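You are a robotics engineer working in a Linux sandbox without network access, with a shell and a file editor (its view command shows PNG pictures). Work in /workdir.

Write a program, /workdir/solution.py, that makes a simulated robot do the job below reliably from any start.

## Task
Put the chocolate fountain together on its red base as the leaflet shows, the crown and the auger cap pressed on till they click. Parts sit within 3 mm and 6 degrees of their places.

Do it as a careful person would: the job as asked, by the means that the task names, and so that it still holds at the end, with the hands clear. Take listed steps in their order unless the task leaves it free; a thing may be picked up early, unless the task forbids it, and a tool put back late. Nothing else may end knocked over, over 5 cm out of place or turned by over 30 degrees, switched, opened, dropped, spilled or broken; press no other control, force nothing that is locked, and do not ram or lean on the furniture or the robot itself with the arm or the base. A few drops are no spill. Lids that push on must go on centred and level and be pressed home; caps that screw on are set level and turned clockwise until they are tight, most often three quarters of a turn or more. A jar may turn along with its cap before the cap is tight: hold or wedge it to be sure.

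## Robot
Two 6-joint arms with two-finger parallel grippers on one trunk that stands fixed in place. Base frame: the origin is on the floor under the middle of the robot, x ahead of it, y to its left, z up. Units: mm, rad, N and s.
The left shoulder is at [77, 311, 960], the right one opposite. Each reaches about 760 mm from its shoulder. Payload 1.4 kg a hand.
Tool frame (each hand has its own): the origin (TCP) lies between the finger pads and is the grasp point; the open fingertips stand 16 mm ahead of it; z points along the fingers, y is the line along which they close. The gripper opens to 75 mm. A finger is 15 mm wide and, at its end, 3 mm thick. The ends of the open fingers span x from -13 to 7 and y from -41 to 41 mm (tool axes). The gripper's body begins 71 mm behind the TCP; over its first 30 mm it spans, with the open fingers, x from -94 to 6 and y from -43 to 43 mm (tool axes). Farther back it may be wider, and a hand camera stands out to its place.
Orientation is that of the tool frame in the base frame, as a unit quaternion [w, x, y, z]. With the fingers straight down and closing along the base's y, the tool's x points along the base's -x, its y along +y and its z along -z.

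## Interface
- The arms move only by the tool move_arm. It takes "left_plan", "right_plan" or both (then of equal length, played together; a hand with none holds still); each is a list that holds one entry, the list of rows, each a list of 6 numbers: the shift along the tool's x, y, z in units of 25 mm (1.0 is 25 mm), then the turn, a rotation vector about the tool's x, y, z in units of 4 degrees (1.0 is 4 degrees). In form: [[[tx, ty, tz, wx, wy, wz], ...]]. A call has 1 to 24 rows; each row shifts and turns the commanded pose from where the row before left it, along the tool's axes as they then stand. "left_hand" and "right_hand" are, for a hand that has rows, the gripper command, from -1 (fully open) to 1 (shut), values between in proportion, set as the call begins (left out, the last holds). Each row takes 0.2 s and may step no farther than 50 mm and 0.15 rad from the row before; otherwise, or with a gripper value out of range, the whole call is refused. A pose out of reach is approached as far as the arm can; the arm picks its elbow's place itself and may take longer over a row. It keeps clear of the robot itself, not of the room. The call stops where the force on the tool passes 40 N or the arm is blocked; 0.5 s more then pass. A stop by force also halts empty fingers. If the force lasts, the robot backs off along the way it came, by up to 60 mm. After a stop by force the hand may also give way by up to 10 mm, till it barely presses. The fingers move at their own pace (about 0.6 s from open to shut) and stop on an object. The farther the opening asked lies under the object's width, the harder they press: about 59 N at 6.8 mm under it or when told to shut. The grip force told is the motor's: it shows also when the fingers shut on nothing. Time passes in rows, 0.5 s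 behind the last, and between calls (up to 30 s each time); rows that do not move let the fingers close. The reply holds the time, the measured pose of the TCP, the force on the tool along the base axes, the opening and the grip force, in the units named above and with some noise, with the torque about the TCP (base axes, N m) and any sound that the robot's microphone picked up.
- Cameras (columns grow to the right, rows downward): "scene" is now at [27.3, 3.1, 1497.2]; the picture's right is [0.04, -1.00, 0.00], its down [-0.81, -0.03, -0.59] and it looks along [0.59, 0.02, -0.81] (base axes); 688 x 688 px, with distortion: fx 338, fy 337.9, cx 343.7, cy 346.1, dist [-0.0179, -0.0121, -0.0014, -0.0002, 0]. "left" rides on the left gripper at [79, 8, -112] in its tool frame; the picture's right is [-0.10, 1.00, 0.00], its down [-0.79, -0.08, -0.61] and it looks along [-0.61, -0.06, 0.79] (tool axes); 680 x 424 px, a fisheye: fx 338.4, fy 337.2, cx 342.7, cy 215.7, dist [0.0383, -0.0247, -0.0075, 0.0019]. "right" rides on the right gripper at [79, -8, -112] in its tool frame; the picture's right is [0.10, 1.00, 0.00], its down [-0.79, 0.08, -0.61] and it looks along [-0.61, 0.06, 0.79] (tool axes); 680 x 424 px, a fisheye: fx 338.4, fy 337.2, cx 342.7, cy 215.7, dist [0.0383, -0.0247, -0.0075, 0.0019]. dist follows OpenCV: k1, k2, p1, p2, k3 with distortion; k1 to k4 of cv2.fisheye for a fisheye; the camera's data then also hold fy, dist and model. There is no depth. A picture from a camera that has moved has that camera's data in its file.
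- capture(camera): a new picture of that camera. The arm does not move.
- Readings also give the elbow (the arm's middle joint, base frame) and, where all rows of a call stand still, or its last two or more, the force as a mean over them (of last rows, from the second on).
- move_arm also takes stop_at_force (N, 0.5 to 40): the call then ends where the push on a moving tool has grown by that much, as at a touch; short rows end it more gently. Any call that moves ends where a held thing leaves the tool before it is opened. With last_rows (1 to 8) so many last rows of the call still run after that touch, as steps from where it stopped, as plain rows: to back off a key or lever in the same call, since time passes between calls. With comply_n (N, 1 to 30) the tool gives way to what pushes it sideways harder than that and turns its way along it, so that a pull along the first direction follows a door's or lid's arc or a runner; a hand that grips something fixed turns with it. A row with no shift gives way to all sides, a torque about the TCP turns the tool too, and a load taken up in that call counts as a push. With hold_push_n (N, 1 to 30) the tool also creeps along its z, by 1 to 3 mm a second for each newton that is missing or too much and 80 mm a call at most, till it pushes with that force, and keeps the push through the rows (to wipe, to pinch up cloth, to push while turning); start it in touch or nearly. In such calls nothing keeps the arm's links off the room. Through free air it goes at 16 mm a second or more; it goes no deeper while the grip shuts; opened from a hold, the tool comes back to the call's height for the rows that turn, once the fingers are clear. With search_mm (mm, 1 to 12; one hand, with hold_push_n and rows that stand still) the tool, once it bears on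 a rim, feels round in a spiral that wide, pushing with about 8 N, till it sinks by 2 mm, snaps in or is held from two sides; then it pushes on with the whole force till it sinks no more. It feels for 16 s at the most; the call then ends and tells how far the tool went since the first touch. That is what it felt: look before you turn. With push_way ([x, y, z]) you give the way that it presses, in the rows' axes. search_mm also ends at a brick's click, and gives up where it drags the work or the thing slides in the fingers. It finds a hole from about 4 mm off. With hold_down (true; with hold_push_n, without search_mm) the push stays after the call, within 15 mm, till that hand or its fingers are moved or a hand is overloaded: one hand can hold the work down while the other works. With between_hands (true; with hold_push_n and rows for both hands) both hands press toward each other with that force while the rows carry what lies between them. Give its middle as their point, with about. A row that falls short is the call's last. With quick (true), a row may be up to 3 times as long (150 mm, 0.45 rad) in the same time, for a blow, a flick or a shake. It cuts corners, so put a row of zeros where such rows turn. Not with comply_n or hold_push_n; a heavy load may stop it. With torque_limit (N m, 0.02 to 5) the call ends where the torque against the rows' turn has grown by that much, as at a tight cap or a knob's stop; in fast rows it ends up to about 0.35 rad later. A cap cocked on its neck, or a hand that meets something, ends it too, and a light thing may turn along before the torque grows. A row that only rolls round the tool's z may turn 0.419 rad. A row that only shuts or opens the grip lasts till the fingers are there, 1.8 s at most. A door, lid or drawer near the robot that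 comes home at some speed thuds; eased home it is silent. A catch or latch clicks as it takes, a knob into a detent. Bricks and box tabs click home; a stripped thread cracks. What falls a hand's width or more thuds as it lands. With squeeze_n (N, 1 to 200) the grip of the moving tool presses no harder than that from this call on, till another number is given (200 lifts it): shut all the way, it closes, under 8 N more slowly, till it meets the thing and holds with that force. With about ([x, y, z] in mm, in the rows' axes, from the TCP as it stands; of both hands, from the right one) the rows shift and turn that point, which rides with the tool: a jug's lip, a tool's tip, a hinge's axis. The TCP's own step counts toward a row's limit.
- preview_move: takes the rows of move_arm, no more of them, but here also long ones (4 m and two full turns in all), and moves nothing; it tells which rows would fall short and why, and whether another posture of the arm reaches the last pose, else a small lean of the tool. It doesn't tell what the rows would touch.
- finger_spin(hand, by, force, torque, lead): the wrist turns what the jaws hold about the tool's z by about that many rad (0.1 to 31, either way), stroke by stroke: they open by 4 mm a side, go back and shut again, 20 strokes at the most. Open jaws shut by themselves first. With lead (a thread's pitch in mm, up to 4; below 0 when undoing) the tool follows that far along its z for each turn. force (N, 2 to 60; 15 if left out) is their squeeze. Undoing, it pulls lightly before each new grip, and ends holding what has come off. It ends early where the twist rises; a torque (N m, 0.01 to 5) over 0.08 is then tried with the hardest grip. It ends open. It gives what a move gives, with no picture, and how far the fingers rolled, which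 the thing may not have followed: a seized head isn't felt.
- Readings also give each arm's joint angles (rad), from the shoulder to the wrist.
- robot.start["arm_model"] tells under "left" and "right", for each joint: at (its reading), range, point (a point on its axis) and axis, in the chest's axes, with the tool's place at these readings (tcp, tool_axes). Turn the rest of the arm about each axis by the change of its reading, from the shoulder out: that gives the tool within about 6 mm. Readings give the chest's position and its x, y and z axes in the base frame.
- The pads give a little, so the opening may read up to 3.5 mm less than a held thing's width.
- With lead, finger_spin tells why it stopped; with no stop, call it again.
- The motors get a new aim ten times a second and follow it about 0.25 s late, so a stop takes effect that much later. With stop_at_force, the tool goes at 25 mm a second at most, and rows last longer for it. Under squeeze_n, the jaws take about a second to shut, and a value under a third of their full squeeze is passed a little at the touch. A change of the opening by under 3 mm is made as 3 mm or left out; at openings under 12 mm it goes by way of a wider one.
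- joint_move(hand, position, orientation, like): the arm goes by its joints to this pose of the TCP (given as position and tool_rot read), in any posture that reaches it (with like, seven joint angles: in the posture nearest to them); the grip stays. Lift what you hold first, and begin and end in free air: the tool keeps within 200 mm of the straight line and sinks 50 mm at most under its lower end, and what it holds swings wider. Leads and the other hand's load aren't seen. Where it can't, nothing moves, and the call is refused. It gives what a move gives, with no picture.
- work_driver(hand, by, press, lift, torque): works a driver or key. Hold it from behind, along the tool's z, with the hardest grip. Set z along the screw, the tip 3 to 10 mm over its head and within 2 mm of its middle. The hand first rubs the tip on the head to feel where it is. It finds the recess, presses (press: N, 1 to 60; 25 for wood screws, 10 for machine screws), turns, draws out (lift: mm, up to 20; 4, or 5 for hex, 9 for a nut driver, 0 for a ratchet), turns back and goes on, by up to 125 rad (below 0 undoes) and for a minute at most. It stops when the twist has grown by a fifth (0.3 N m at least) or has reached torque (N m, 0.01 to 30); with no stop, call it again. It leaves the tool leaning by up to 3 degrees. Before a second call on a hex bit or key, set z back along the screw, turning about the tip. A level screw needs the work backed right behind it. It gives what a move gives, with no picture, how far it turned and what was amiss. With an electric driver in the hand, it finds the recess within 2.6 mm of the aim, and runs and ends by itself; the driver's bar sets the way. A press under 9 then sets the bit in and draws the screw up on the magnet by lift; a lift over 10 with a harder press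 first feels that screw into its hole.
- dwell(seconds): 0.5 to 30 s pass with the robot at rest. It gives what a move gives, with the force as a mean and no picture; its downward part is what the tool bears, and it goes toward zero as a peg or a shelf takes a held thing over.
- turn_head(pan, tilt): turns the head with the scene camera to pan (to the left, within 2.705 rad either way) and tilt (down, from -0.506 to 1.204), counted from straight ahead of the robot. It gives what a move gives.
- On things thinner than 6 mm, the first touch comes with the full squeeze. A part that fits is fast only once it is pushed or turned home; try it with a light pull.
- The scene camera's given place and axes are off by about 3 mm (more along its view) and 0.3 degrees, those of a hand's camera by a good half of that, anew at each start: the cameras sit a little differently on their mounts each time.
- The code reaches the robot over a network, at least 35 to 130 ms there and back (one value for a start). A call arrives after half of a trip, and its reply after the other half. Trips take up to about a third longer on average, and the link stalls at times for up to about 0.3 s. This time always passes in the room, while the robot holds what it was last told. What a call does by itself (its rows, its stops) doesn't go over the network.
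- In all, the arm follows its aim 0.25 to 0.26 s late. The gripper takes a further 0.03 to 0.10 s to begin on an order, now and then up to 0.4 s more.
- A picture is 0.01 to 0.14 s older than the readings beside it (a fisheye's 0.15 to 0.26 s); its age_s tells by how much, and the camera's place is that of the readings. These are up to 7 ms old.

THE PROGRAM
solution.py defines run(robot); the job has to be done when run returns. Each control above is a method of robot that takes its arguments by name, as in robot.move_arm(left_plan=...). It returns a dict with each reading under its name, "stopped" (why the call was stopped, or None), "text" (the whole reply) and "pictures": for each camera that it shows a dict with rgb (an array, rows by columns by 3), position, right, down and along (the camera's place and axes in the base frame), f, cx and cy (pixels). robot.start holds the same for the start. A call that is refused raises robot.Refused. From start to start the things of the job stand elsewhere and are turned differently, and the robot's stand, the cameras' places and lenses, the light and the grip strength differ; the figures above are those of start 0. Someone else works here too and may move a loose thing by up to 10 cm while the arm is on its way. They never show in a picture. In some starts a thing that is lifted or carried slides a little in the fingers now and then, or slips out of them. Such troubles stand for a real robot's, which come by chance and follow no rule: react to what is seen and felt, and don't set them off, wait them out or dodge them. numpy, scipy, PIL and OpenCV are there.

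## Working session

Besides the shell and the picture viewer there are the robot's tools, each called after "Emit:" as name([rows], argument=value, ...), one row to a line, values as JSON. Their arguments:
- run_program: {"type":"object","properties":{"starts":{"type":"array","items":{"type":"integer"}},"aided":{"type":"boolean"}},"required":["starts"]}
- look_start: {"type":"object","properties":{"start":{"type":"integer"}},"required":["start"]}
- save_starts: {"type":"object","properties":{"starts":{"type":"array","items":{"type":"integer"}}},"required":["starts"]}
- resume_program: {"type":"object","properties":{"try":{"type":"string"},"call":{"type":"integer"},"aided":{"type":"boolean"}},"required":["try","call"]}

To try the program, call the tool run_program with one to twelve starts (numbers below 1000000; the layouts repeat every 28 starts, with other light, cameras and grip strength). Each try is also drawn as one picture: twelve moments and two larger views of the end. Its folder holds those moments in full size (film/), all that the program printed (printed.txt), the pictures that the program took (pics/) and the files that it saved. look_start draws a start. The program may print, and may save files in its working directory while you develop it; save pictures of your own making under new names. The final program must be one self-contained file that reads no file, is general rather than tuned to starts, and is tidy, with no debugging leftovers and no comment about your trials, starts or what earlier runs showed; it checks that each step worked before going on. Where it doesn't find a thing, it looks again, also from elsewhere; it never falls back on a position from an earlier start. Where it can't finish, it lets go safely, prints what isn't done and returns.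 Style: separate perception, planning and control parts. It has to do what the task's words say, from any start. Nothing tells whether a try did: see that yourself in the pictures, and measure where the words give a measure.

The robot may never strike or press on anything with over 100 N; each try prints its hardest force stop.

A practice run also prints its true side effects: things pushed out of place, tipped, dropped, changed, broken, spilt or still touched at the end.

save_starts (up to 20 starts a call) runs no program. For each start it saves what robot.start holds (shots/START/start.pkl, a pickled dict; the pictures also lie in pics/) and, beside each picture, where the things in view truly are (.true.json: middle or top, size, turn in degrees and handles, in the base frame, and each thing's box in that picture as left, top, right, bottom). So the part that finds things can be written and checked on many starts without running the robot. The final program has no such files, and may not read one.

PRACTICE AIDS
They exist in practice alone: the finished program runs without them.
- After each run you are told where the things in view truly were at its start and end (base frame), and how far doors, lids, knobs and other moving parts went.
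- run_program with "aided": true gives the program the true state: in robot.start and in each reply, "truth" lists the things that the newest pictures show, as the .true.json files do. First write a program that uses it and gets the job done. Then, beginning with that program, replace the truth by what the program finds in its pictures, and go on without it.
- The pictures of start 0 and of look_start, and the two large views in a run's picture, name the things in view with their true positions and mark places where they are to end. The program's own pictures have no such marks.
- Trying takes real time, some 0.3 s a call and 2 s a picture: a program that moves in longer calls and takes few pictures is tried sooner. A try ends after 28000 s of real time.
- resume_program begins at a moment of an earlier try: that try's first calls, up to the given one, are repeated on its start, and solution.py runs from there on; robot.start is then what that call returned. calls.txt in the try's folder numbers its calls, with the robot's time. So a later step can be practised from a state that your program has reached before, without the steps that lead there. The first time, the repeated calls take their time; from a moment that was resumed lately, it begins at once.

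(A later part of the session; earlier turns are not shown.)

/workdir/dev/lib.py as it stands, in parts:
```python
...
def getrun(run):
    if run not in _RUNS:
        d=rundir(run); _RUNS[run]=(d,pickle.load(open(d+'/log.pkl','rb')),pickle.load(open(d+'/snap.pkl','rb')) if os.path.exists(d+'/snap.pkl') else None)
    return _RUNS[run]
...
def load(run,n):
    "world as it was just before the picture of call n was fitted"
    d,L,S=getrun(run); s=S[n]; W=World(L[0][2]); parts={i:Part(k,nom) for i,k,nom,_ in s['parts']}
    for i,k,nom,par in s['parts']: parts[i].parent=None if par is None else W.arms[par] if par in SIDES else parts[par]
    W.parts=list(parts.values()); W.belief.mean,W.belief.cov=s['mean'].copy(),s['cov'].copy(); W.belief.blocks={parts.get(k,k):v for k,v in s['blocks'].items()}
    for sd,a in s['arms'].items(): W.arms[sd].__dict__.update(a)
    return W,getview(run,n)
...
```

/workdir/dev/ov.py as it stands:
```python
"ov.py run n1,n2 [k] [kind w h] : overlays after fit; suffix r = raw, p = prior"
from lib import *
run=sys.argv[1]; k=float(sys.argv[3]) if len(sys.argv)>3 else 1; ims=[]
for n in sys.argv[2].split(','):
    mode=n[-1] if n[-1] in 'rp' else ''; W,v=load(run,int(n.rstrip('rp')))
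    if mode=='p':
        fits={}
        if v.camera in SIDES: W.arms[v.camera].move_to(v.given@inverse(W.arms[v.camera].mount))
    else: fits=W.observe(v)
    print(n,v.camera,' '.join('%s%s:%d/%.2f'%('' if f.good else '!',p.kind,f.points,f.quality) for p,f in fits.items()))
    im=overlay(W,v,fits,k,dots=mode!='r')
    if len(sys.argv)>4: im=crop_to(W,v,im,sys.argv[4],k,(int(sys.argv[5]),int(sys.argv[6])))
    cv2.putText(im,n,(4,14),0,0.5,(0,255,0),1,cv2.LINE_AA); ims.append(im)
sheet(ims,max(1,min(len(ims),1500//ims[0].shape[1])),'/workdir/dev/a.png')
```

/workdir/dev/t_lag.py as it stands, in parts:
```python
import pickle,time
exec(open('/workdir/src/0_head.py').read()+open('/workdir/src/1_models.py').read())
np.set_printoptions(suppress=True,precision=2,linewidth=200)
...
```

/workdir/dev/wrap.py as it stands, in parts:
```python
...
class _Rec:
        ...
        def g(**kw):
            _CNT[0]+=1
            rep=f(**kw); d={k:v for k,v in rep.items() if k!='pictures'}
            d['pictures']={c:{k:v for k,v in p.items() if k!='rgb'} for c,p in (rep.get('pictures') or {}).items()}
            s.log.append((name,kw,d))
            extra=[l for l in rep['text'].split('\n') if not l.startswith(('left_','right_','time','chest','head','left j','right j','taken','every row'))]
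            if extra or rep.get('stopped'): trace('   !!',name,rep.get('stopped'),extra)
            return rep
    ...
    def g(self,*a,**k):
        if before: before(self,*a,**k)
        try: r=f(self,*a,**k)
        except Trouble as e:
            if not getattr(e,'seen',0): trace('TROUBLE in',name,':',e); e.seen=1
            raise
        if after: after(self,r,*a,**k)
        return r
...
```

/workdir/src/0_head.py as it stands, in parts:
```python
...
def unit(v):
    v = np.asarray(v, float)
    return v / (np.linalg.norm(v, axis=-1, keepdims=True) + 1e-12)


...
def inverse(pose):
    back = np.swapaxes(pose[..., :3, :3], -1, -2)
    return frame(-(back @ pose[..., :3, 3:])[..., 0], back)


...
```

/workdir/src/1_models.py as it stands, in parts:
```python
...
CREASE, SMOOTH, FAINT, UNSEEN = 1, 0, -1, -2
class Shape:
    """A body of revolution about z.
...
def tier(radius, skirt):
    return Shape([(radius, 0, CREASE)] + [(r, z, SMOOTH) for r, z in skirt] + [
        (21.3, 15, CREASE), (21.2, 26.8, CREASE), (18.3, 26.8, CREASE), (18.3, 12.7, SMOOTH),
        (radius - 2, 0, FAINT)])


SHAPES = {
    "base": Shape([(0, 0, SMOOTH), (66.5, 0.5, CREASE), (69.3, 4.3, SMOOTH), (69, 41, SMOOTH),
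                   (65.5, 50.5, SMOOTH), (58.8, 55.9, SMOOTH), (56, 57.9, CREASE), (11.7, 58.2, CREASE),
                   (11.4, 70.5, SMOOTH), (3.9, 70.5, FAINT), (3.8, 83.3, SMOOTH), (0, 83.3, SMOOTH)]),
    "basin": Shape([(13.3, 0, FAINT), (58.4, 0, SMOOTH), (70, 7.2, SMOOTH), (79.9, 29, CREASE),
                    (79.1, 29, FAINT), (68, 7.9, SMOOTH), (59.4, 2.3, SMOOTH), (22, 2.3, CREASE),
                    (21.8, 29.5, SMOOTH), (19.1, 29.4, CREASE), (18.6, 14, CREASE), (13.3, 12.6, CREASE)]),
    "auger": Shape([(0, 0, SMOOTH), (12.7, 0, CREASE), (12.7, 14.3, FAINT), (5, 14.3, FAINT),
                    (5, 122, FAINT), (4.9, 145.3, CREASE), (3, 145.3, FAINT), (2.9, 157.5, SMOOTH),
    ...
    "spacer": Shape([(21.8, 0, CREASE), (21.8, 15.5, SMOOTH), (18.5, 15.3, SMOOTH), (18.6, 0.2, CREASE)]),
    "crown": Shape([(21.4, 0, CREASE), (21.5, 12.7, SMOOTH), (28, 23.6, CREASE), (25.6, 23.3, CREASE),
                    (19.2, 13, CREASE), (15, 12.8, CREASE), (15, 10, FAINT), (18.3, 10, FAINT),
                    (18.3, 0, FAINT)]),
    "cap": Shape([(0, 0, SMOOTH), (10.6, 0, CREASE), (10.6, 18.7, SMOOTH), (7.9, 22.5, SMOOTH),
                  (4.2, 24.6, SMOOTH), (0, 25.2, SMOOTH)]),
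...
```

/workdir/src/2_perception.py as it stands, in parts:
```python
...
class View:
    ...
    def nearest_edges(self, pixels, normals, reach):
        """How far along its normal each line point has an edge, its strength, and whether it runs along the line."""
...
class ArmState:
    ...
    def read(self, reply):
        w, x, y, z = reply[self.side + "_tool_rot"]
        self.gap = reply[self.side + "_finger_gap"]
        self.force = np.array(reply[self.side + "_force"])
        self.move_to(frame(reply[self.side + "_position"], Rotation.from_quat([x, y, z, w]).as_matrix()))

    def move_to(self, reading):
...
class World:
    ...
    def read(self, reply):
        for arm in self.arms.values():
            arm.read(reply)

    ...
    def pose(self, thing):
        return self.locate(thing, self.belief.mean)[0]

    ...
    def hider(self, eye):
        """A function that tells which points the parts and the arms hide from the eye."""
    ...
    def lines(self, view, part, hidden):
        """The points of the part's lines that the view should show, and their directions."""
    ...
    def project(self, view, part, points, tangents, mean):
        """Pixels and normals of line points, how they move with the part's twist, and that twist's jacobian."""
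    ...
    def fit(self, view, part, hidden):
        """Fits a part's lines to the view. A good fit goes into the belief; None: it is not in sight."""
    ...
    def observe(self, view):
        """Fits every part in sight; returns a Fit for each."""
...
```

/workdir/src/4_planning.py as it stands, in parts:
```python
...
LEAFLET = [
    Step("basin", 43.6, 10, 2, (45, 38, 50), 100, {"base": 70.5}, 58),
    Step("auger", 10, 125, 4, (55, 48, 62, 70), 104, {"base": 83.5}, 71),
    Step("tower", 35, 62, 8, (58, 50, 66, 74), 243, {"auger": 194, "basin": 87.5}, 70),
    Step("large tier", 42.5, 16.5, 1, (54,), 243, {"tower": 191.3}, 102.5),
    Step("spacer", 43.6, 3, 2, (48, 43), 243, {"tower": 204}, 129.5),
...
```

View /workdir/dev/a.png

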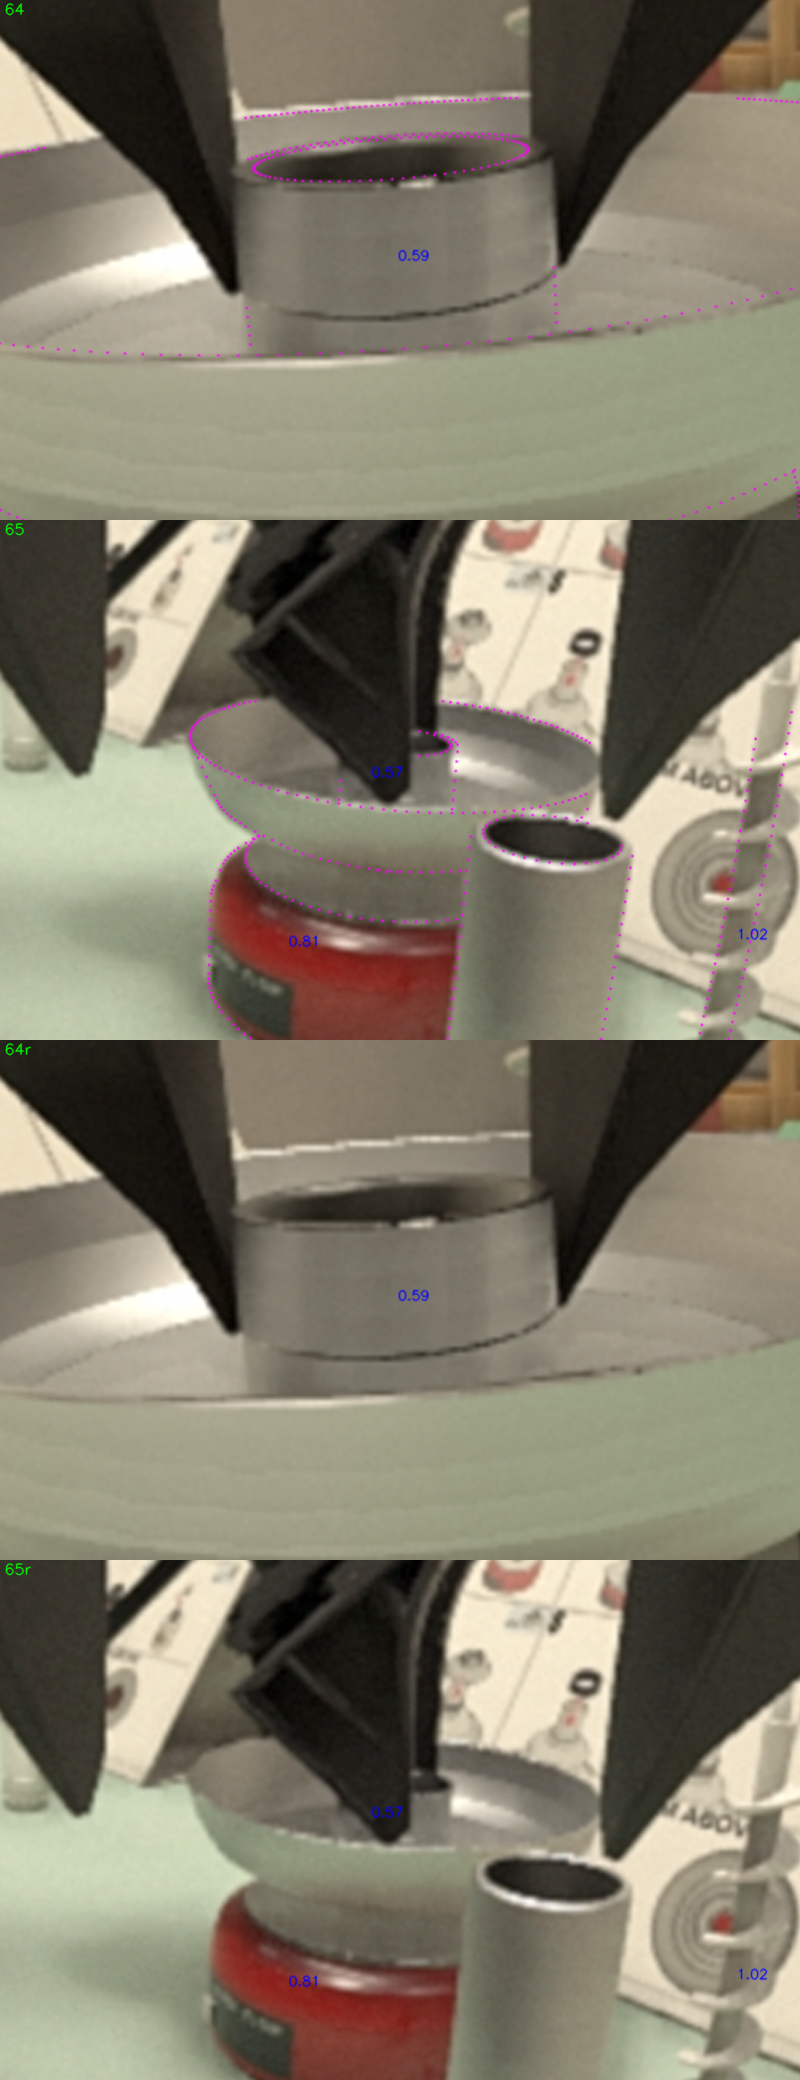

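```bash
cd /workdir/dev; cat > t_prof.py <<'E'
"t_prof.py runs kind [stride] [rows]: per-ring hit share and suggested corrections"
from lib import *
import collections
kind=sys.argv[2]
if len(sys.argv)>4: SHAPES[kind]=Shape(eval(sys.argv[4]),SHAPES[kind].showing)
S=SHAPES[kind]; acc=collections.defaultdict(list); Q=[]
for run in sys.argv[1].split(','):
    d,L,SN=getrun(run); ns=[]
    for n in sorted(SN):
        if L[n][0]=='capture' and SN[n]['camera']!='scene' and any(k==kind for _,k,_,_ in SN[n]['parts']): ns.append(n)
    for n in ns[::int(sys.argv[3])]:
        W,v=load(run,n); W.arms[v.camera].move_to(v.given@inverse(W.arms[v.camera].mount))
        for p in [p for p in W.parts if p.kind==kind]:
            dist=np.linalg.norm(W.pose(p)[:3,3]-W.pose(v)[:3,3])
            if dist>330: continue
            hid=W.hider(W.pose(v)[:3,3]); f=W.fit(v,p,hid)
            if not f or f.points<40: continue
            Q.append((dist<215,f.quality,f.good))
            if f.quality<0.4: continue
            P,T=W.lines(v,p,hid); px,nr,mo,_=W.project(v,p,P,T,W.belief.mean); off,st,par=v.nearest_edges(px,nr,3)
            rz=np.c_[np.hypot(P[:,0],P[:,1]),P[:,2]]; a=np.einsum('nik,ni->nk',mo[:,:,:3],nr); J=np.c_[np.sum(a[:,:2]*unit(P[:,:2]),1),a[:,2]]
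            ring=np.abs(T[:,2])+np.abs(np.sum(T[:,:2]*unit(P[:,:2]),1))<1e-3
            for j in range(len(P)):
                if ring[j]: key=('ring',int(np.argmin(np.linalg.norm(S.start-rz[j],axis=1))))
                else:
                    e=S.end-S.start; t=np.clip(np.sum((rz[j]-S.start)*e,1)/np.sum(e*e+1e-9,1),0,1); key=('side',int(np.argmin(np.linalg.norm(S.start+t[:,None]*e-rz[j],axis=1))))
                acc[key].append((*J[j],off[j],st[j]>1.2 and par[j]))
Q=np.array(Q,float)
for nm,m in (('near',Q[:,0]==1),('far',Q[:,0]==0)):
    if m.any(): print(nm,m.sum(),np.percentile(Q[m,1],[0,10,50,90]),'good %.2f'%Q[m,2].mean())
for key in sorted(acc,key=lambda k:k[1]):
    A=np.array(acc[key]); ok=A[:,3]>0; x=np.zeros(2)
    for s in (2,1.5,1,1,.7,.7):
        w=ok/(1+((A[:,2]-A[:,:2]@x)/s)**2)**2; x=np.linalg.solve((A[:,:2].T*w)@A[:,:2]+np.eye(2)*5,(A[:,:2].T*w)@A[:,2])
    print(key,S.start[key[1]],'n=%d hit %.2f -> %.2f'%(len(A),np.mean(ok&(np.abs(A[:,2])<.9)),np.mean(ok&(np.abs(A[:,2]-A[:,:2]@x)<.9))),'fix',x)
E
export OMP_NUM_THREADS=1 OPENBLAS_NUM_THREADS=1
python3 t_prof.py 011,009 basin 3 "[(13.3, 0, FAINT), (58.4, 0, SMOOTH), (70, 7.2, SMOOTH), (79.9, 29, CREASE),(79.1, 29, FAINT), (68, 7.9, SMOOTH), (59.4, 2.3, SMOOTH), (20, 2.3, CREASE),(20,12,FAINT),(21.8,12.1,CREASE),(21.8, 29.5, CREASE), (19.1, 29.4, CREASE), (18.6, 14, CREASE), (13.3, 12.6, CREASE)]" &
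python3 t_prof.py 011 crown 2 > /tmp/c.txt; wait; cat /tmp/c.txt; python3 ov.py 011 635,635r,636,636r 3 crown 480 360
```

```text
near 36 [0.33 0.46 0.62 0.82] good 0.89
far 17 [0.44 0.61 0.64 0.71] good 0.94
('side', 1) [58.4  0. ] n=68 hit 0.54 -> 0.57 fix [ 0.01 -0.02]
('ring', 1) [58.4  0. ] n=152 hit 0.56 -> 0.60 fix [-0.16 -0.27]
('ring', 2) [70.   7.2] n=2159 hit 0.47 -> 0.49 fix [0.33 0.18]
('side', 2) [70.   7.2] n=503 hit 0.24 -> 0.22 fix [ 0.07 -0.03]
('ring', 3) [79.9 29. ] n=10023 hit 0.74 -> 0.74 fix [-0.01  0.  ]
('ring', 7) [20.   2.3] n=303 hit 0.14 -> 0.59 fix [ 0.91 -0.99]
('side', 7) [20.   2.3] n=188 hit 0.15 -> 0.15 fix [-0. -0.]
('ring', 9) [21.8 12.1] n=1234 hit 0.73 -> 0.74 fix [0.34 0.32]
('side', 9) [21.8 12.1] n=175 hit 0.59 -> 0.59 fix [0.13 0.  ]
('ring', 10) [21.8 29.5] n=2454 hit 0.73 -> 0.74 fix [-0.09 -0.02]
('ring', 11) [19.1 29.4] n=2518 hit 0.43 -> 0.50 fix [ 0.48 -0.1 ]
('ring', 12) [18.6 14. ] n=17 hit 0.29 -> 0.29 fix [0.02 0.03]
('ring', 13) [13.3 12.6] n=4 hit 0.25 -> 0.50 fix [-0.07 -0.11]
near 47 [0.24 0.44 0.65 0.71] good 0.81
far 4 [0.14 0.3  0.67 0.69] good 0.75
('ring', 0) [21.4  0. ] n=1888 hit 0.73 -> 0.73 fix [-0.01 -0.01]
('side', 0) [21.4  0. ] n=700 hit 0.81 -> 0.81 fix [ 0.02 -0.  ]
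('side', 1) [21.5 12.7] n=670 hit 0.82 -> 0.82 fix [ 0.03 -0.02]
('ring', 1) [21.5 12.7] n=48 hit 0.40 -> 0.52 fix [ 0.21 -0.05]
('ring', 2) [28.  23.6] n=4926 hit 0.57 -> 0.61 fix [-0.22 -0.05]
('ring', 3) [25.6 23.3] n=4959 hit 0.52 -> 0.53 fix [0.05 0.01]
('ring', 4) [19.2 13. ] n=524 hit 0.63 -> 0.62 fix [-0.   -0.02]
('ring', 5) [15.  12.8] n=345 hit 0.68 -> 0.70 fix [ 0.07 -0.25]
635 left crown:308/0.68 large tier:216/0.59 tower:49/0.69 !small tier:46/0.07 auger:33/1.01
635r left crown:308/0.68 large tier:216/0.59 tower:49/0.69 !small tier:46/0.07 auger:33/1.01
636 right !large tier:185/0.41 !basin:174/0.45 crown:115/0.82 !tower:58/0.45 medium tier:54/0.85 !small tier:26/0.38 auger:23/0.64
636r right !large tier:185/0.41 !basin:174/0.45 crown:115/0.82 !tower:58/0.45 medium tier:54/0.85 !small tier:26/0.38 auger:23/0.64
```

View /workdir/dev/a.png

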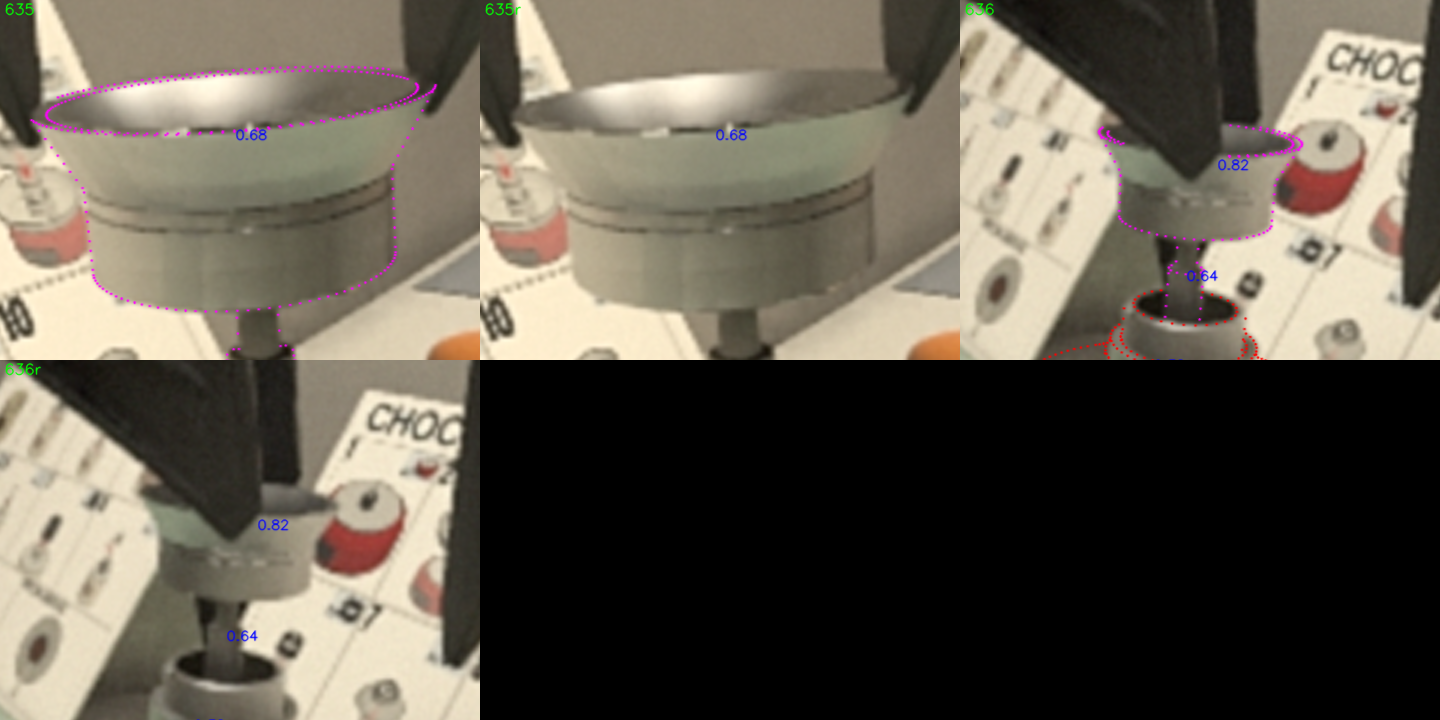

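```bash
cd /workdir/dev; export OMP_NUM_THREADS=1 OPENBLAS_NUM_THREADS=1
python3 t_prof.py 011,009 basin 3 "[(13.3, 0, FAINT), (58.4, 0, SMOOTH), (70.2, 7.3, SMOOTH), (79.9, 29, CREASE),(79.1, 29, FAINT), (68, 7.9, SMOOTH), (59.4, 2.3, SMOOTH), (21, 2.3, CREASE),(21,12.3,FAINT),(22,12.3,CREASE),(21.8, 29.5, CREASE), (19.4, 29.4, CREASE), (18.6, 14, CREASE), (13.3, 12.6, CREASE)]" &
python3 t_prof.py 011 crown 2 "[(21.4, 0, CREASE), (21.5,10.2,CREASE),(21.5, 12.9, CREASE), (27.7, 23.5, CREASE), (25.8, 23.4, FAINT),(19.2, 13, CREASE), (15, 12.6, CREASE), (15, 10, FAINT), (18.3, 10, FAINT),(18.3, 0, FAINT)]" > /tmp/c.txt; wait; cat /tmp/c.txt; python3 ov.py 011 604,604r,611,611r,617,617r 3 crown 480 360
```

```text
near 36 [0.31 0.46 0.63 0.84] good 0.89
far 17 [0.43 0.62 0.66 0.7 ] good 0.94
('side', 1) [58.4  0. ] n=72 hit 0.57 -> 0.57 fix [ 0.05 -0.08]
('ring', 1) [58.4  0. ] n=167 hit 0.58 -> 0.65 fix [-0.19 -0.29]
('ring', 2) [70.2  7.3] n=2182 hit 0.48 -> 0.50 fix [0.26 0.11]
('side', 2) [70.2  7.3] n=555 hit 0.19 -> 0.17 fix [ 0.17 -0.08]
('ring', 3) [79.9 29. ] n=9993 hit 0.74 -> 0.74 fix [-0.01  0.  ]
('ring', 7) [21.   2.3] n=308 hit 0.36 -> 0.73 fix [ 0.94 -0.33]
('side', 7) [21.   2.3] n=232 hit 0.08 -> 0.47 fix [1.12 0.  ]
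('ring', 9) [22.  12.3] n=1243 hit 0.73 -> 0.75 fix [0.31 0.21]
('side', 9) [22.  12.3] n=174 hit 0.65 -> 0.68 fix [0.11 0.  ]
('ring', 10) [21.8 29.5] n=2457 hit 0.73 -> 0.73 fix [-0.09 -0.01]
('ring', 11) [19.4 29.4] n=2555 hit 0.49 -> 0.50 fix [ 0.25 -0.11]
('ring', 12) [18.6 14. ] n=21 hit 0.43 -> 0.43 fix [0.02 0.04]
('ring', 13) [13.3 12.6] n=4 hit 0.25 -> 0.75 fix [-0.07 -0.11]
near 47 [0.2  0.52 0.68 0.75] good 0.91
far 4 [0.22 0.35 0.69 0.76] good 0.75
('ring', 0) [21.4  0. ] n=1909 hit 0.77 -> 0.77 fix [-0.05 -0.06]
('side', 0) [21.4  0. ] n=533 hit 0.84 -> 0.84 fix [-0. -0.]
('ring', 1) [21.5 10.2] n=2076 hit 0.53 -> 0.55 fix [0.06 0.06]
('side', 1) [21.5 10.2] n=133 hit 0.77 -> 0.77 fix [0.06 0.  ]
('ring', 2) [21.5 12.9] n=1876 hit 0.68 -> 0.69 fix [0.34 0.15]
('side', 2) [21.5 12.9] n=550 hit 0.77 -> 0.82 fix [ 0.13 -0.07]
('ring', 3) [27.7 23.5] n=4846 hit 0.65 -> 0.65 fix [-0.01  0.  ]
('ring', 5) [19.2 13. ] n=525 hit 0.63 -> 0.62 fix [-0.02  0.02]
('ring', 6) [15.  12.6] n=318 hit 0.75 -> 0.74 fix [ 0.17 -0.18]
604 left crown:305/0.64 !stand:108/0.44
604r left crown:305/0.64 !stand:108/0.44
611 left !crown:316/0.42 stand:87/0.57
611r left !crown:316/0.42 stand:87/0.57
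617 left crown:340/0.57 stand:72/0.69
617r left crown:340/0.57 stand:72/0.69
```

View /workdir/dev/a.png

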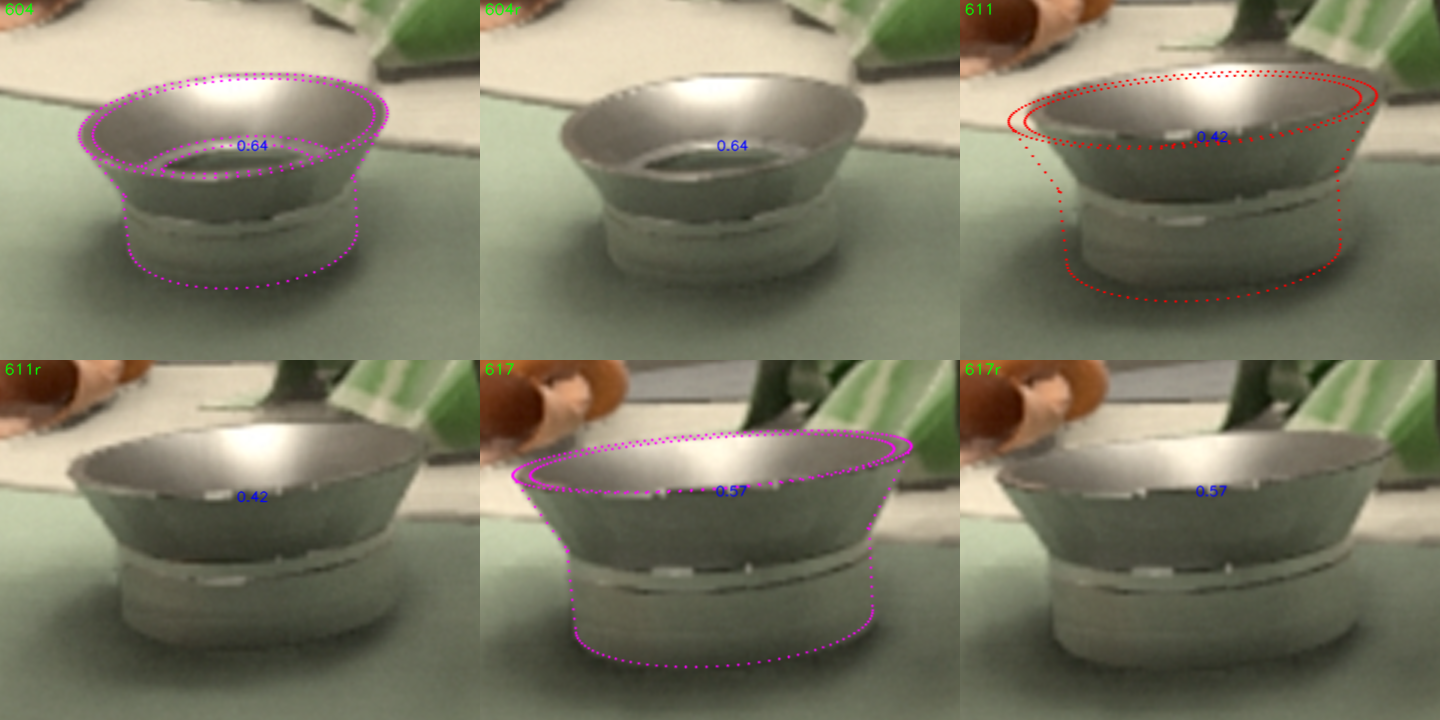

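```bash
cd /workdir/dev; export OMP_NUM_THREADS=1 OPENBLAS_NUM_THREADS=1
python3 t_prof.py 011,009 basin 3 "[(13.3, 0, FAINT), (58.4, -0.2, SMOOTH), (65.5,2.8,SMOOTH),(70.5, 7.5, SMOOTH),(75.5,17,SMOOTH), (79.9, 29, CREASE),(79.1, 29, FAINT), (68, 7.9, SMOOTH), (59.4, 2.3, SMOOTH), (22.1, 2.1, CREASE),(22.1,12.4,CREASE),(21.8, 29.5, CREASE), (19.6, 29.3, CREASE), (18.6, 14, CREASE), (13.3, 12.6, CREASE)]" &
python3 t_prof.py 011,009 basin 3 "[(13.3, 0, FAINT), (58.4, -0.2, SMOOTH), (70.5, 7.5, SMOOTH),(77,17,SMOOTH), (79.9, 29, CREASE),(79.1, 29, FAINT), (68, 7.9, SMOOTH), (59.4, 2.3, SMOOTH), (22.1, 2.1, CREASE),(22.1,12.4,CREASE),(21.8, 29.5, CREASE), (19.6, 29.3, SMOOTH), (18.6, 14, CREASE), (13.3, 12.6, CREASE)]" > /tmp/c.txt; wait; cat /tmp/c.txt; python3 ov.py 011 30,30r,65r,92r 2.5 basin 740 400
```

```text
near 36 [0.32 0.46 0.63 0.82] good 0.89
far 17 [0.49 0.64 0.71 0.74] good 1.00
('ring', 1) [58.4 -0.2] n=72 hit 0.44 -> 0.67 fix [ 0.17 -0.32]
('side', 1) [58.4 -0.2] n=9 hit 0.44 -> 0.44 fix [ 0.02 -0.04]
('ring', 2) [65.5  2.8] n=1382 hit 0.48 -> 0.55 fix [0.44 0.46]
('side', 2) [65.5  2.8] n=116 hit 0.33 -> 0.27 fix [-0.08  0.09]
('ring', 3) [70.5  7.5] n=844 hit 0.53 -> 0.59 fix [-0.36 -0.62]
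('side', 3) [70.5  7.5] n=241 hit 0.54 -> 0.61 fix [ 0.13 -0.07]
('ring', 4) [75.5 17. ] n=175 hit 0.12 -> 0.31 fix [ 0.48 -0.23]
('side', 4) [75.5 17. ] n=286 hit 0.22 -> 0.33 fix [-0.25  0.09]
('ring', 5) [79.9 29. ] n=10032 hit 0.74 -> 0.75 fix [-0.02  0.  ]
('ring', 9) [22.1  2.1] n=326 hit 0.85 -> 0.86 fix [-0.02 -0.22]
('side', 9) [22.1  2.1] n=282 hit 0.72 -> 0.69 fix [ 0.11 -0.  ]
('ring', 10) [22.1 12.4] n=1249 hit 0.73 -> 0.73 fix [0.2  0.12]
('side', 10) [22.1 12.4] n=185 hit 0.71 -> 0.70 fix [0.05 0.  ]
('ring', 11) [21.8 29.5] n=2457 hit 0.73 -> 0.73 fix [-0.1   0.01]
('ring', 12) [19.6 29.3] n=2583 hit 0.49 -> 0.49 fix [ 0.05 -0.04]
('ring', 13) [18.6 14. ] n=25 hit 0.56 -> 0.60 fix [0.06 0.17]
('ring', 14) [13.3 12.6] n=8 hit 0.88 -> 1.00 fix [-0.2  -0.29]
near 36 [0.33 0.49 0.66 0.84] good 0.89
far 17 [0.51 0.62 0.73 0.77] good 1.00
('side', 1) [58.4 -0.2] n=231 hit 0.57 -> 0.56 fix [-0.02  0.04]
('ring', 1) [58.4 -0.2] n=381 hit 0.49 -> 0.50 fix [-0.34 -0.21]
('ring', 2) [70.5  7.5] n=1699 hit 0.50 -> 0.53 fix [0.53 0.28]
('side', 2) [70.5  7.5] n=252 hit 0.42 -> 0.43 fix [-0.06  0.04]
('ring', 3) [77. 17.] n=497 hit 0.21 -> 0.43 fix [ 0.23 -0.62]
('side', 3) [77. 17.] n=287 hit 0.26 -> 0.27 fix [-0.04  0.01]
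('ring', 4) [79.9 29. ] n=9781 hit 0.75 -> 0.75 fix [-0.03 -0.01]
('ring', 8) [22.1  2.1] n=324 hit 0.79 -> 0.86 fix [-0.   -0.31]
('side', 8) [22.1  2.1] n=234 hit 0.70 -> 0.67 fix [ 0.11 -0.  ]
('ring', 9) [22.1 12.4] n=1248 hit 0.76 -> 0.79 fix [0.16 0.15]
('side', 9) [22.1 12.4] n=150 hit 0.63 -> 0.62 fix [0.05 0.  ]
('ring', 10) [21.8 29.5] n=2457 hit 0.69 -> 0.70 fix [-0.12  0.02]
('ring', 11) [19.6 29.3] n=1132 hit 0.70 -> 0.71 fix [-0.27 -0.13]
('ring', 12) [18.6 14. ] n=25 hit 0.60 -> 0.60 fix [ 0.01 -0.  ]
('ring', 13) [13.3 12.6] n=8 hit 1.00 -> 1.00 fix [-0.2  -0.29]
30 left basin:540/0.66 base:134/0.81 tower:115/0.84 medium tier:89/0.66 crown:86/0.78 spacer:39/1.00 !auger:38/0.45 large tier:27/1.00 cap:32/1.00
30r left basin:540/0.66 base:134/0.81 tower:115/0.84 medium tier:89/0.66 crown:86/0.78 spacer:39/1.00 !auger:38/0.45 large tier:27/1.00 cap:32/1.00
65r right tower:176/0.80 basin:167/0.57 large tier:142/0.83 base:94/0.81 medium tier:93/0.92 auger:90/1.02 spacer:74/0.93 stand:72/0.97 cap:38/1.00 spacer:14/1.00
92r left basin:529/0.63 tower:177/0.79 small tier:123/0.83 crown:76/0.57 auger:67/0.98 base:56/0.57 medium tier:45/0.78 cap:40/0.85 spacer:17/1.00
```

View /workdir/dev/a.png

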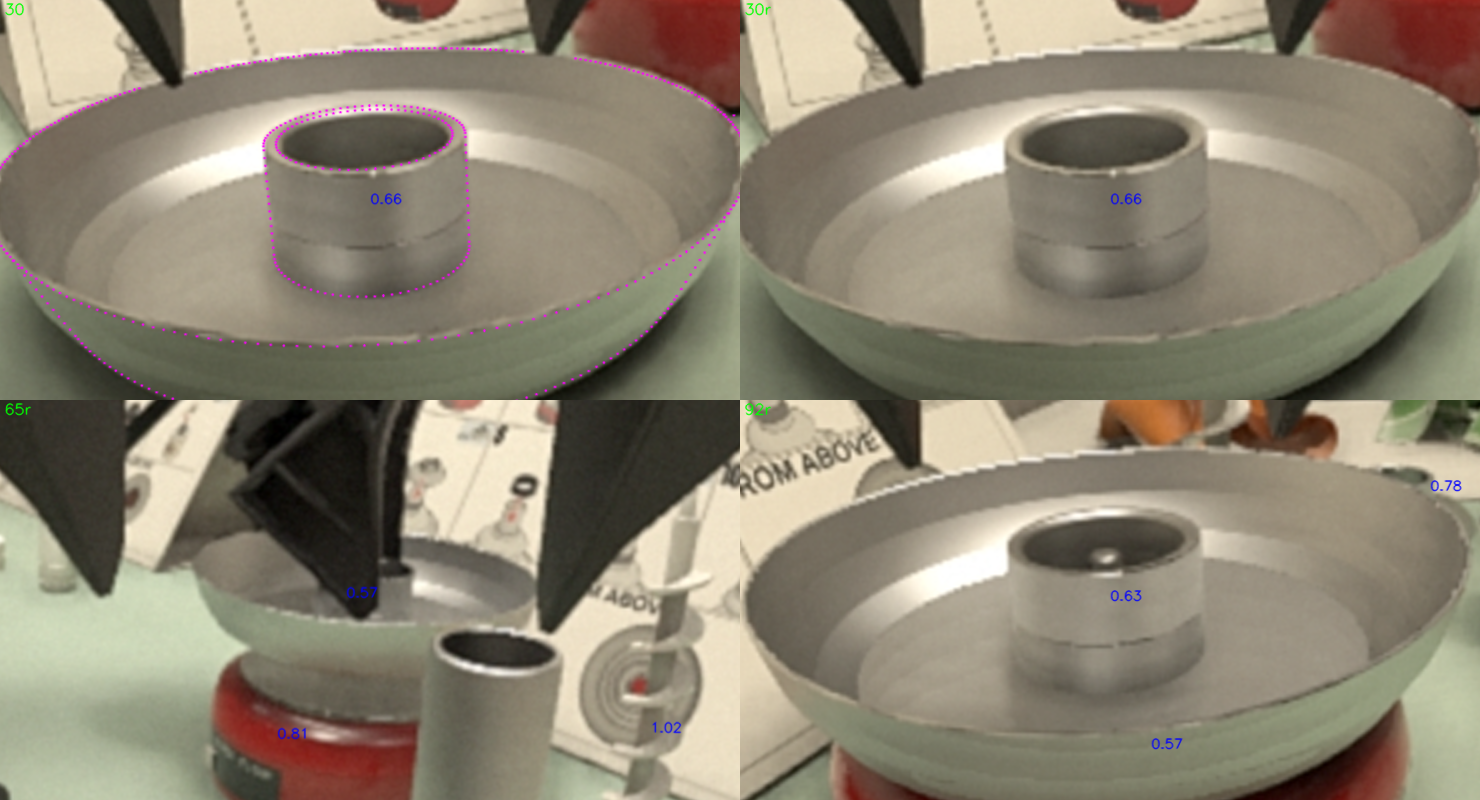

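```bash
cd /workdir/dev; export OMP_NUM_THREADS=1 OPENBLAS_NUM_THREADS=1
python3 t_prof.py 011,009 basin 3 "[(13.3, 0, FAINT), (58.4, -0.3, SMOOTH), (66,3.3,SMOOTH),(71.2, 7.6, SMOOTH),(76.6,16.8,SMOOTH), (79.9, 29, CREASE),(79.1, 29, FAINT), (69, 8.2, CREASE), (59.4, 2.0, CREASE), (22.1, 1.9, CREASE),(22.2,12.5,CREASE),(21.7, 29.5, CREASE), (19.4, 29.2, SMOOTH), (18.6, 14, CREASE), (13.3, 12.6, CREASE)]" &
python3 t_prof.py 011 "large tier" 4 > /tmp/c.txt;python3 t_prof.py 011 "spacer" 5 >> /tmp/c.txt; wait; cat /tmp/c.txt;  python3 t_prof.py 011 "cap" 5 & python3 t_prof.py 011 "tower" 6 > /tmp/c.txt; wait; cat /tmp/c.txt
```

```text
near 36 [0.22 0.31 0.57 0.71] good 0.86
far 17 [0.42 0.58 0.72 0.77] good 0.94
('ring', 1) [58.4 -0.3] n=81 hit 0.56 -> 0.62 fix [ 0.19 -0.23]
('side', 1) [58.4 -0.3] n=10 hit 0.60 -> 0.90 fix [ 0.12 -0.25]
('ring', 2) [66.   3.3] n=993 hit 0.41 -> 0.47 fix [-0.13  0.1 ]
('side', 2) [66.   3.3] n=137 hit 0.26 -> 0.38 fix [-0.16  0.19]
('ring', 3) [71.2  7.6] n=1151 hit 0.50 -> 0.54 fix [0.81 0.47]
('side', 3) [71.2  7.6] n=250 hit 0.25 -> 0.60 fix [ 0.49 -0.29]
('ring', 4) [76.6 16.8] n=325 hit 0.32 -> 0.34 fix [-0.06  0.05]
('side', 4) [76.6 16.8] n=315 hit 0.40 -> 0.42 fix [-0.12  0.03]
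('ring', 5) [79.9 29. ] n=9719 hit 0.75 -> 0.75 fix [-0.    0.01]
('ring', 7) [69.   8.2] n=3313 hit 0.16 -> 0.63 fix [-0.22 -1.36]
('ring', 8) [59.4  2. ] n=2302 hit 0.69 -> 0.69 fix [ 0.01 -0.05]
('ring', 9) [22.1  1.9] n=320 hit 0.83 -> 0.84 fix [ 0.02 -0.2 ]
('side', 9) [22.1  1.9] n=262 hit 0.64 -> 0.63 fix [ 0.09 -0.  ]
('ring', 10) [22.2 12.5] n=1246 hit 0.74 -> 0.74 fix [0.09 0.05]
('side', 10) [22.2 12.5] n=153 hit 0.71 -> 0.70 fix [0.05 0.  ]
('ring', 11) [21.7 29.5] n=2428 hit 0.72 -> 0.73 fix [-0.05  0.03]
('ring', 12) [19.4 29.2] n=1118 hit 0.71 -> 0.71 fix [-0.06 -0.05]
('ring', 13) [18.6 14. ] n=25 hit 0.64 -> 0.64 fix [0.02 0.08]
('ring', 14) [13.3 12.6] n=8 hit 0.75 -> 1.00 fix [-0.21 -0.31]
near 52 [0.07 0.1  0.21 0.58] good 0.12
far 4 [0.14 0.14 0.19 0.77] good 0.25
('ring', 0) [54.8  0. ] n=806 hit 0.73 -> 0.72 fix [0.04 0.04]
('side', 0) [54.8  0. ] n=48 hit 0.44 -> 0.48 fix [0.15 0.13]
('ring', 1) [50.1  5.7] n=212 hit 0.47 -> 0.48 fix [ 0.03 -0.14]
('side', 1) [50.1  5.7] n=66 hit 0.29 -> 0.42 fix [0.17 0.34]
('ring', 2) [37.8 11.7] n=93 hit 0.85 -> 0.85 fix [0.06 0.01]
('side', 2) [37.8 11.7] n=20 hit 0.20 -> 0.95 fix [0.09 0.44]
('ring', 3) [21.3 15. ] n=327 hit 0.60 -> 0.61 fix [ 0.08 -0.11]
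('side', 3) [21.3 15. ] n=89 hit 0.66 -> 0.71 fix [0.28 0.  ]
('ring', 4) [21.2 26.8] n=479 hit 0.68 -> 0.74 fix [ 0.03 -0.11]
('ring', 5) [18.3 26.8] n=476 hit 0.68 -> 0.75 fix [-0.19 -0.1 ]
('ring', 6) [18.3 12.7] n=12 hit 0.00 -> 0.42 fix [-0.54 -0.16]
near 7 [0.59 0.71 0.83 0.98] good 1.00
far 6 [0.7  0.77 0.86 0.99] good 1.00
('ring', 0) [21.8  0. ] n=425 hit 0.82 -> 0.84 fix [-0.03 -0.04]
('side', 0) [21.8  0. ] n=96 hit 0.96 -> 0.96 fix [0.04 0.  ]
('ring', 1) [21.8 15.5] n=236 hit 0.98 -> 0.98 fix [-0.1   0.01]
('ring', 2) [18.5 15.3] n=256 hit 0.80 -> 0.86 fix [-0.21 -0.04]
('ring', 3) [18.6  0.2] n=20 hit 1.00 -> 1.00 fix [0.08 0.07]
near 5 [0.04 0.38 0.91 0.95] good 0.80
far 4 [0.74 0.82 1.   1.  ] good 1.00
('ring', 1) [10.6  0. ] n=156 hit 0.96 -> 0.96 fix [-0.03 -0.01]
('side', 1) [10.6  0. ] n=97 hit 0.87 -> 0.97 fix [0.2 0. ]
('ring', 2) [10.6 18.7] n=10 hit 1.00 -> 0.90 fix [0.05 0.01]
('side', 2) [10.6 18.7] n=21 hit 0.86 -> 0.90 fix [0.17 0.12]
('ring', 3) [ 7.9 22.5] n=22 hit 0.91 -> 0.91 fix [0.05 0.03]
('side', 3) [ 7.9 22.5] n=27 hit 1.00 -> 0.96 fix [0.04 0.07]
('ring', 4) [ 4.2 24.6] n=26 hit 0.88 -> 0.92 fix [-0.07 -0.18]
('side', 4) [ 4.2 24.6] n=22 hit 1.00 -> 1.00 fix [-0.01 -0.05]
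near 18 [0.16 0.23 0.77 0.91] good 0.78
far 10 [0.36 0.38 0.66 0.81] good 0.70
('ring', 0) [17.5  0. ] n=160 hit 0.91 -> 0.91 fix [-0.04 -0.08]
('side', 0) [17.5  0. ] n=519 hit 0.77 -> 0.77 fix [-0.  0.]
('side', 2) [20.9 42.1] n=37 hit 0.81 -> 0.81 fix [0.05 0.  ]
('ring', 3) [20.9 45.3] n=684 hit 0.74 -> 0.73 fix [-0.02  0.  ]
('ring', 4) [17.5 45.5] n=427 hit 0.58 -> 0.59 fix [ 0.03 -0.03]
('side', 4) [17.5 45.5] n=780 hit 0.82 -> 0.81 fix [0.02 0.  ]
('ring', 6) [ 14.9 133.5] n=315 hit 0.68 -> 0.68 fix [-0.   -0.01]
```

```bash
cd /workdir; python3 - <<'E'
import re
s=open('src/1_models.py').read()
a=s.index('    "basin": Shape('); b=s.index('    "auger": Shape(')
s=s[:a]+'''    "basin": Shape([(13.3, 0, FAINT), (58.4, -0.3, SMOOTH), (66, 3.3, SMOOTH), (71.9, 7.6, SMOOTH),
                    (76.7, 16.8, SMOOTH), (79.9, 29, CREASE), (79.1, 29, FAINT), (68.8, 6.9, CREASE),
                    (59.4, 2, CREASE), (22.1, 1.8, CREASE), (22.2, 12.5, CREASE), (21.7, 29.5, CREASE),
                    (19.4, 29.2, SMOOTH), (18.6, 14, CREASE), (13.2, 12.4, CREASE)], showing=0.9),
'''+s[b:]
a=s.index('    "crown": Shape('); b=s.index('    "cap": Shape(')
s=s[:a]+'''    "crown": Shape([(21.4, 0, CREASE), (21.5, 10.2, CREASE), (21.8, 13, CREASE), (27.7, 23.5, CREASE),
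                    (25.8, 23.4, FAINT), (19.2, 13, CREASE), (15.1, 12.5, CREASE), (15, 10, FAINT),
                    (18.3, 10, FAINT), (18.3, 0, FAINT)], showing=0.9),
'''+s[b:]
s=s.replace('(21.3, 15, CREASE), (21.2, 26.8, CREASE), (18.3, 26.8, CREASE)','(21.4, 14.9, CREASE), (21.3, 26.7, CREASE), (18.2, 26.7, CREASE)')
s=s.replace('(10.6, 0, CREASE), (10.6, 18.7, SMOOTH)','(10.7, 0, CREASE), (10.7, 18.7, SMOOTH)')
open('src/1_models.py','w').write(s)
E
cd dev; cat > t_inn.py <<'E'
"size of the correction that each picture pair makes to the offset from the guide"
from lib import *
run=sys.argv[1]; d,L,S=getrun(run); ns=sorted(S); out=[]
def rel(n):
    W,v=load(run,n); W.arms[v.camera].move_to(v.given@inverse(W.arms[v.camera].mount))
    p=[p for p in W.parts if isinstance(p.parent,ArmState)]
    return W,(p[0] if p else None),v
for n in ns:
    if L[n][0]=='capture' and L[n+1][0]=='capture' and L[n-1][0]=='move_arm' and L[n-2][0]=='capture':
        W,p,v=rel(n)
        if p is None: continue
        st=[s for s in LEAFLET if s.kind==p.kind][0]; g=[q for q in W.parts if q.kind==list(st.gates)[-1]][0]
        a=(inverse(W.pose(g))@W.pose(p))[:3,3]; W2,v2=load(run,n+1); W2.observe(v2)
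        p2=[q for q in W2.parts if isinstance(q.parent,ArmState)][0]; g2=[q for q in W2.parts if q.kind==g.kind][0]
        b=(inverse(W2.pose(g2))@W2.pose(p2))[:3,3]; h=W.pose(p)[2,3]-730-list(st.gates.values())[-1]
        if h>-6: print(p.kind[:3],'%.0f'%h,(b-a).round(1),end=' | ')
E
export OMP_NUM_THREADS=1 OPENBLAS_NUM_THREADS=1; python3 t_inn.py 011 & python3 t_det.py > /tmp/det.txt 2>&1; wait; echo; tail -8 /tmp/det.txt; cat t_det.py
```

```text
bas 18 [ 0.1 -0.4  0.2] | bas 8 [-0.1  0.1 -0.3] | bas 4 [0.1 0.1 0. ] | bas 1 [ 0. -0.  0.] | bas -3 [ 0.4 -0.1  0.4] | bas -4 [-0.1  0.1 -0.2] | aug 12 [-0.5 -0.7  0. ] | aug 8 [ 0.3 -0.   0. ] | aug 4 [ 0.2  0.1 -0. ] | aug 2 [-0.2  0.1 -0.2] | aug -4 [ 0.2 -0.   0.1] | tow 145 [ 0.  -0.3 -0.2] | tow 121 [ 0.3 -0.3 -0.2] | tow 113 [-0.2 -0.3 -0.1] | tow 109 [ 0.1 -0.2  0. ] | tow 102 [ 0.1 -0.2 -0.1] | tow 79 [ 0.1 -0.5 -0.1] | tow 54 [-0.1 -0.3  0. ] | tow 30 [-0.1 -0.4 -0.2] | tow 7 [-0.1 -0.5  0. ] | tow 3 [ 0.  -0.3  0.2] | tow 1 [-0.1 -0.2 -0.1] | tow 0 [ 0.  -0.2  0.2] | tow 0 [ 0.1 -0.2  0.2] | tow -5 [-0.  -0.2  0. ] | lar 39 [0.5 0.7 0.1] | lar 9 [-0.5  0.3 -0.9] | lar 2 [-0.  -0.3 -0.3] | lar -3 [-0.5  0.9 -0.1] | spa 26 [ 0.  -0.3  0.2] | spa 7 [-0.1  0.  -0.2] | spa 4 [ 0.  -0.  -0.1] | spa 1 [ 0.  -0.1  0.1] | med 42 [-0.1 -0.1 -0.4] | med 16 [-0.3 -0.   0. ] | med 9 [-0.   0.  -0.1] | med 4 [-0.1  0.  -0. ] | med 3 [-0.  -0.  -0.1] | med -3 [-0.  -0.  -0.1] | spa 28 [-0.1 -0.1 -0.2] | spa 3 [0.1 0.1 0.3] | spa 3 [-0.  0. -0.] | spa 2 [0.1 0.  0. ] | spa 1 [ 0.1 -0.   0.1] | spa -1 [-0.   0.1 -0. ] | sma 36 [-0.5  0.5  0. ] | sma 8 [-0.3  0.2 -0.1] | sma 5 [0.  0.1 0.3] | sma 4 [0.  0.1 0. ] | sma -1 [-0.2 -0.  -0. ] | sma -2 [-0.1  0.1 -0.2] | sma -4 [0.  0.  0.1] | cro 28 [ 0.4 -0.4  0.7] | cro 7 [-0.1  0.2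 -0.3] | cro 2 [-0.2  0.1 -0.4] | cro 1 [-0.   0.1  0. ] | cro -4 [-0.1  0.1 -0.3] | cap 11 [ 0.1 -0.3  0.5] | cap 3 [-0.2 -0.1 -0.2] | cap -2 [-0.2  0.1 -0.3] | cap -5 [-0.1  0.   0.1] | 
Traceback (most recent call last):
  File "/workdir/dev/t_det.py", line 4, in <module>
    for n in map(int,sys.argv[1].split(',')):
                     ~~~~~~~~^^^
IndexError: list index out of range
from lib import *
KINDS=['base','basin','tower','large tier','medium tier','small tier','spacer','spacer','crown','cap','stand']
ims=[]
for n in map(int,sys.argv[1].split(',')):
    s=pickle.load(open(f'/workdir/shots/{n}/start.pkl','rb')); W=World(s); v=View('scene',s['pictures']['scene']); S=Survey(W,v)
    tp=truth_parts(json.load(open(f'/workdir/shots/{n}/pics/000_scene.true.json'))['things']); t=time.time()
    miss=S.find([Part(k) for k in KINDS]); t1=time.time()
    wrong=[(p.kind,W.pose(p)[:2,3].round()) for p in W.parts if min(np.linalg.norm(W.pose(p)[:2,3]-q[:2]) for k,q in tp if k==p.kind)>16]
    vis=['%s(%s)'%(m.kind,'/'.join('%.1f'%S.sees(np.vstack([p for p,c in S.rings(k,q)])).mean() for k,q in tp if k==m.kind)) for m in miss]
    print(n,'%.1fs'%(t1-t),'WRONG' if wrong else '',wrong or '','missing',*vis)
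    if len(sys.argv)>2:
        for p in list(W.parts):
            if p.kind=='stand': W.put(Part('auger'),W.pose(p)@frame([0,0,10]),ON_TABLE)
        C=S.clutter(); h=cv2.applyColorMap(np.clip(C.heights*1.6,0,255).astype(np.uint8),cv2.COLORMAP_TURBO); h[(C.inland>0)]=(60,110,60)
        for k,q in tp: cv2.circle(h,(int((q[1]+620)/6),int((q[0]-130)/6)),int(SHAPES[k].radius/6),(255,255,255),1)
        ims+=[v.rgb[190:490,...,::-1].astype(np.uint8),cv2.resize(h[::-1,::-1],None,fx=2.5,fy=2.5,interpolation=cv2.INTER_NEAREST)]
if ims: sheet(ims,2,'a.png')
```

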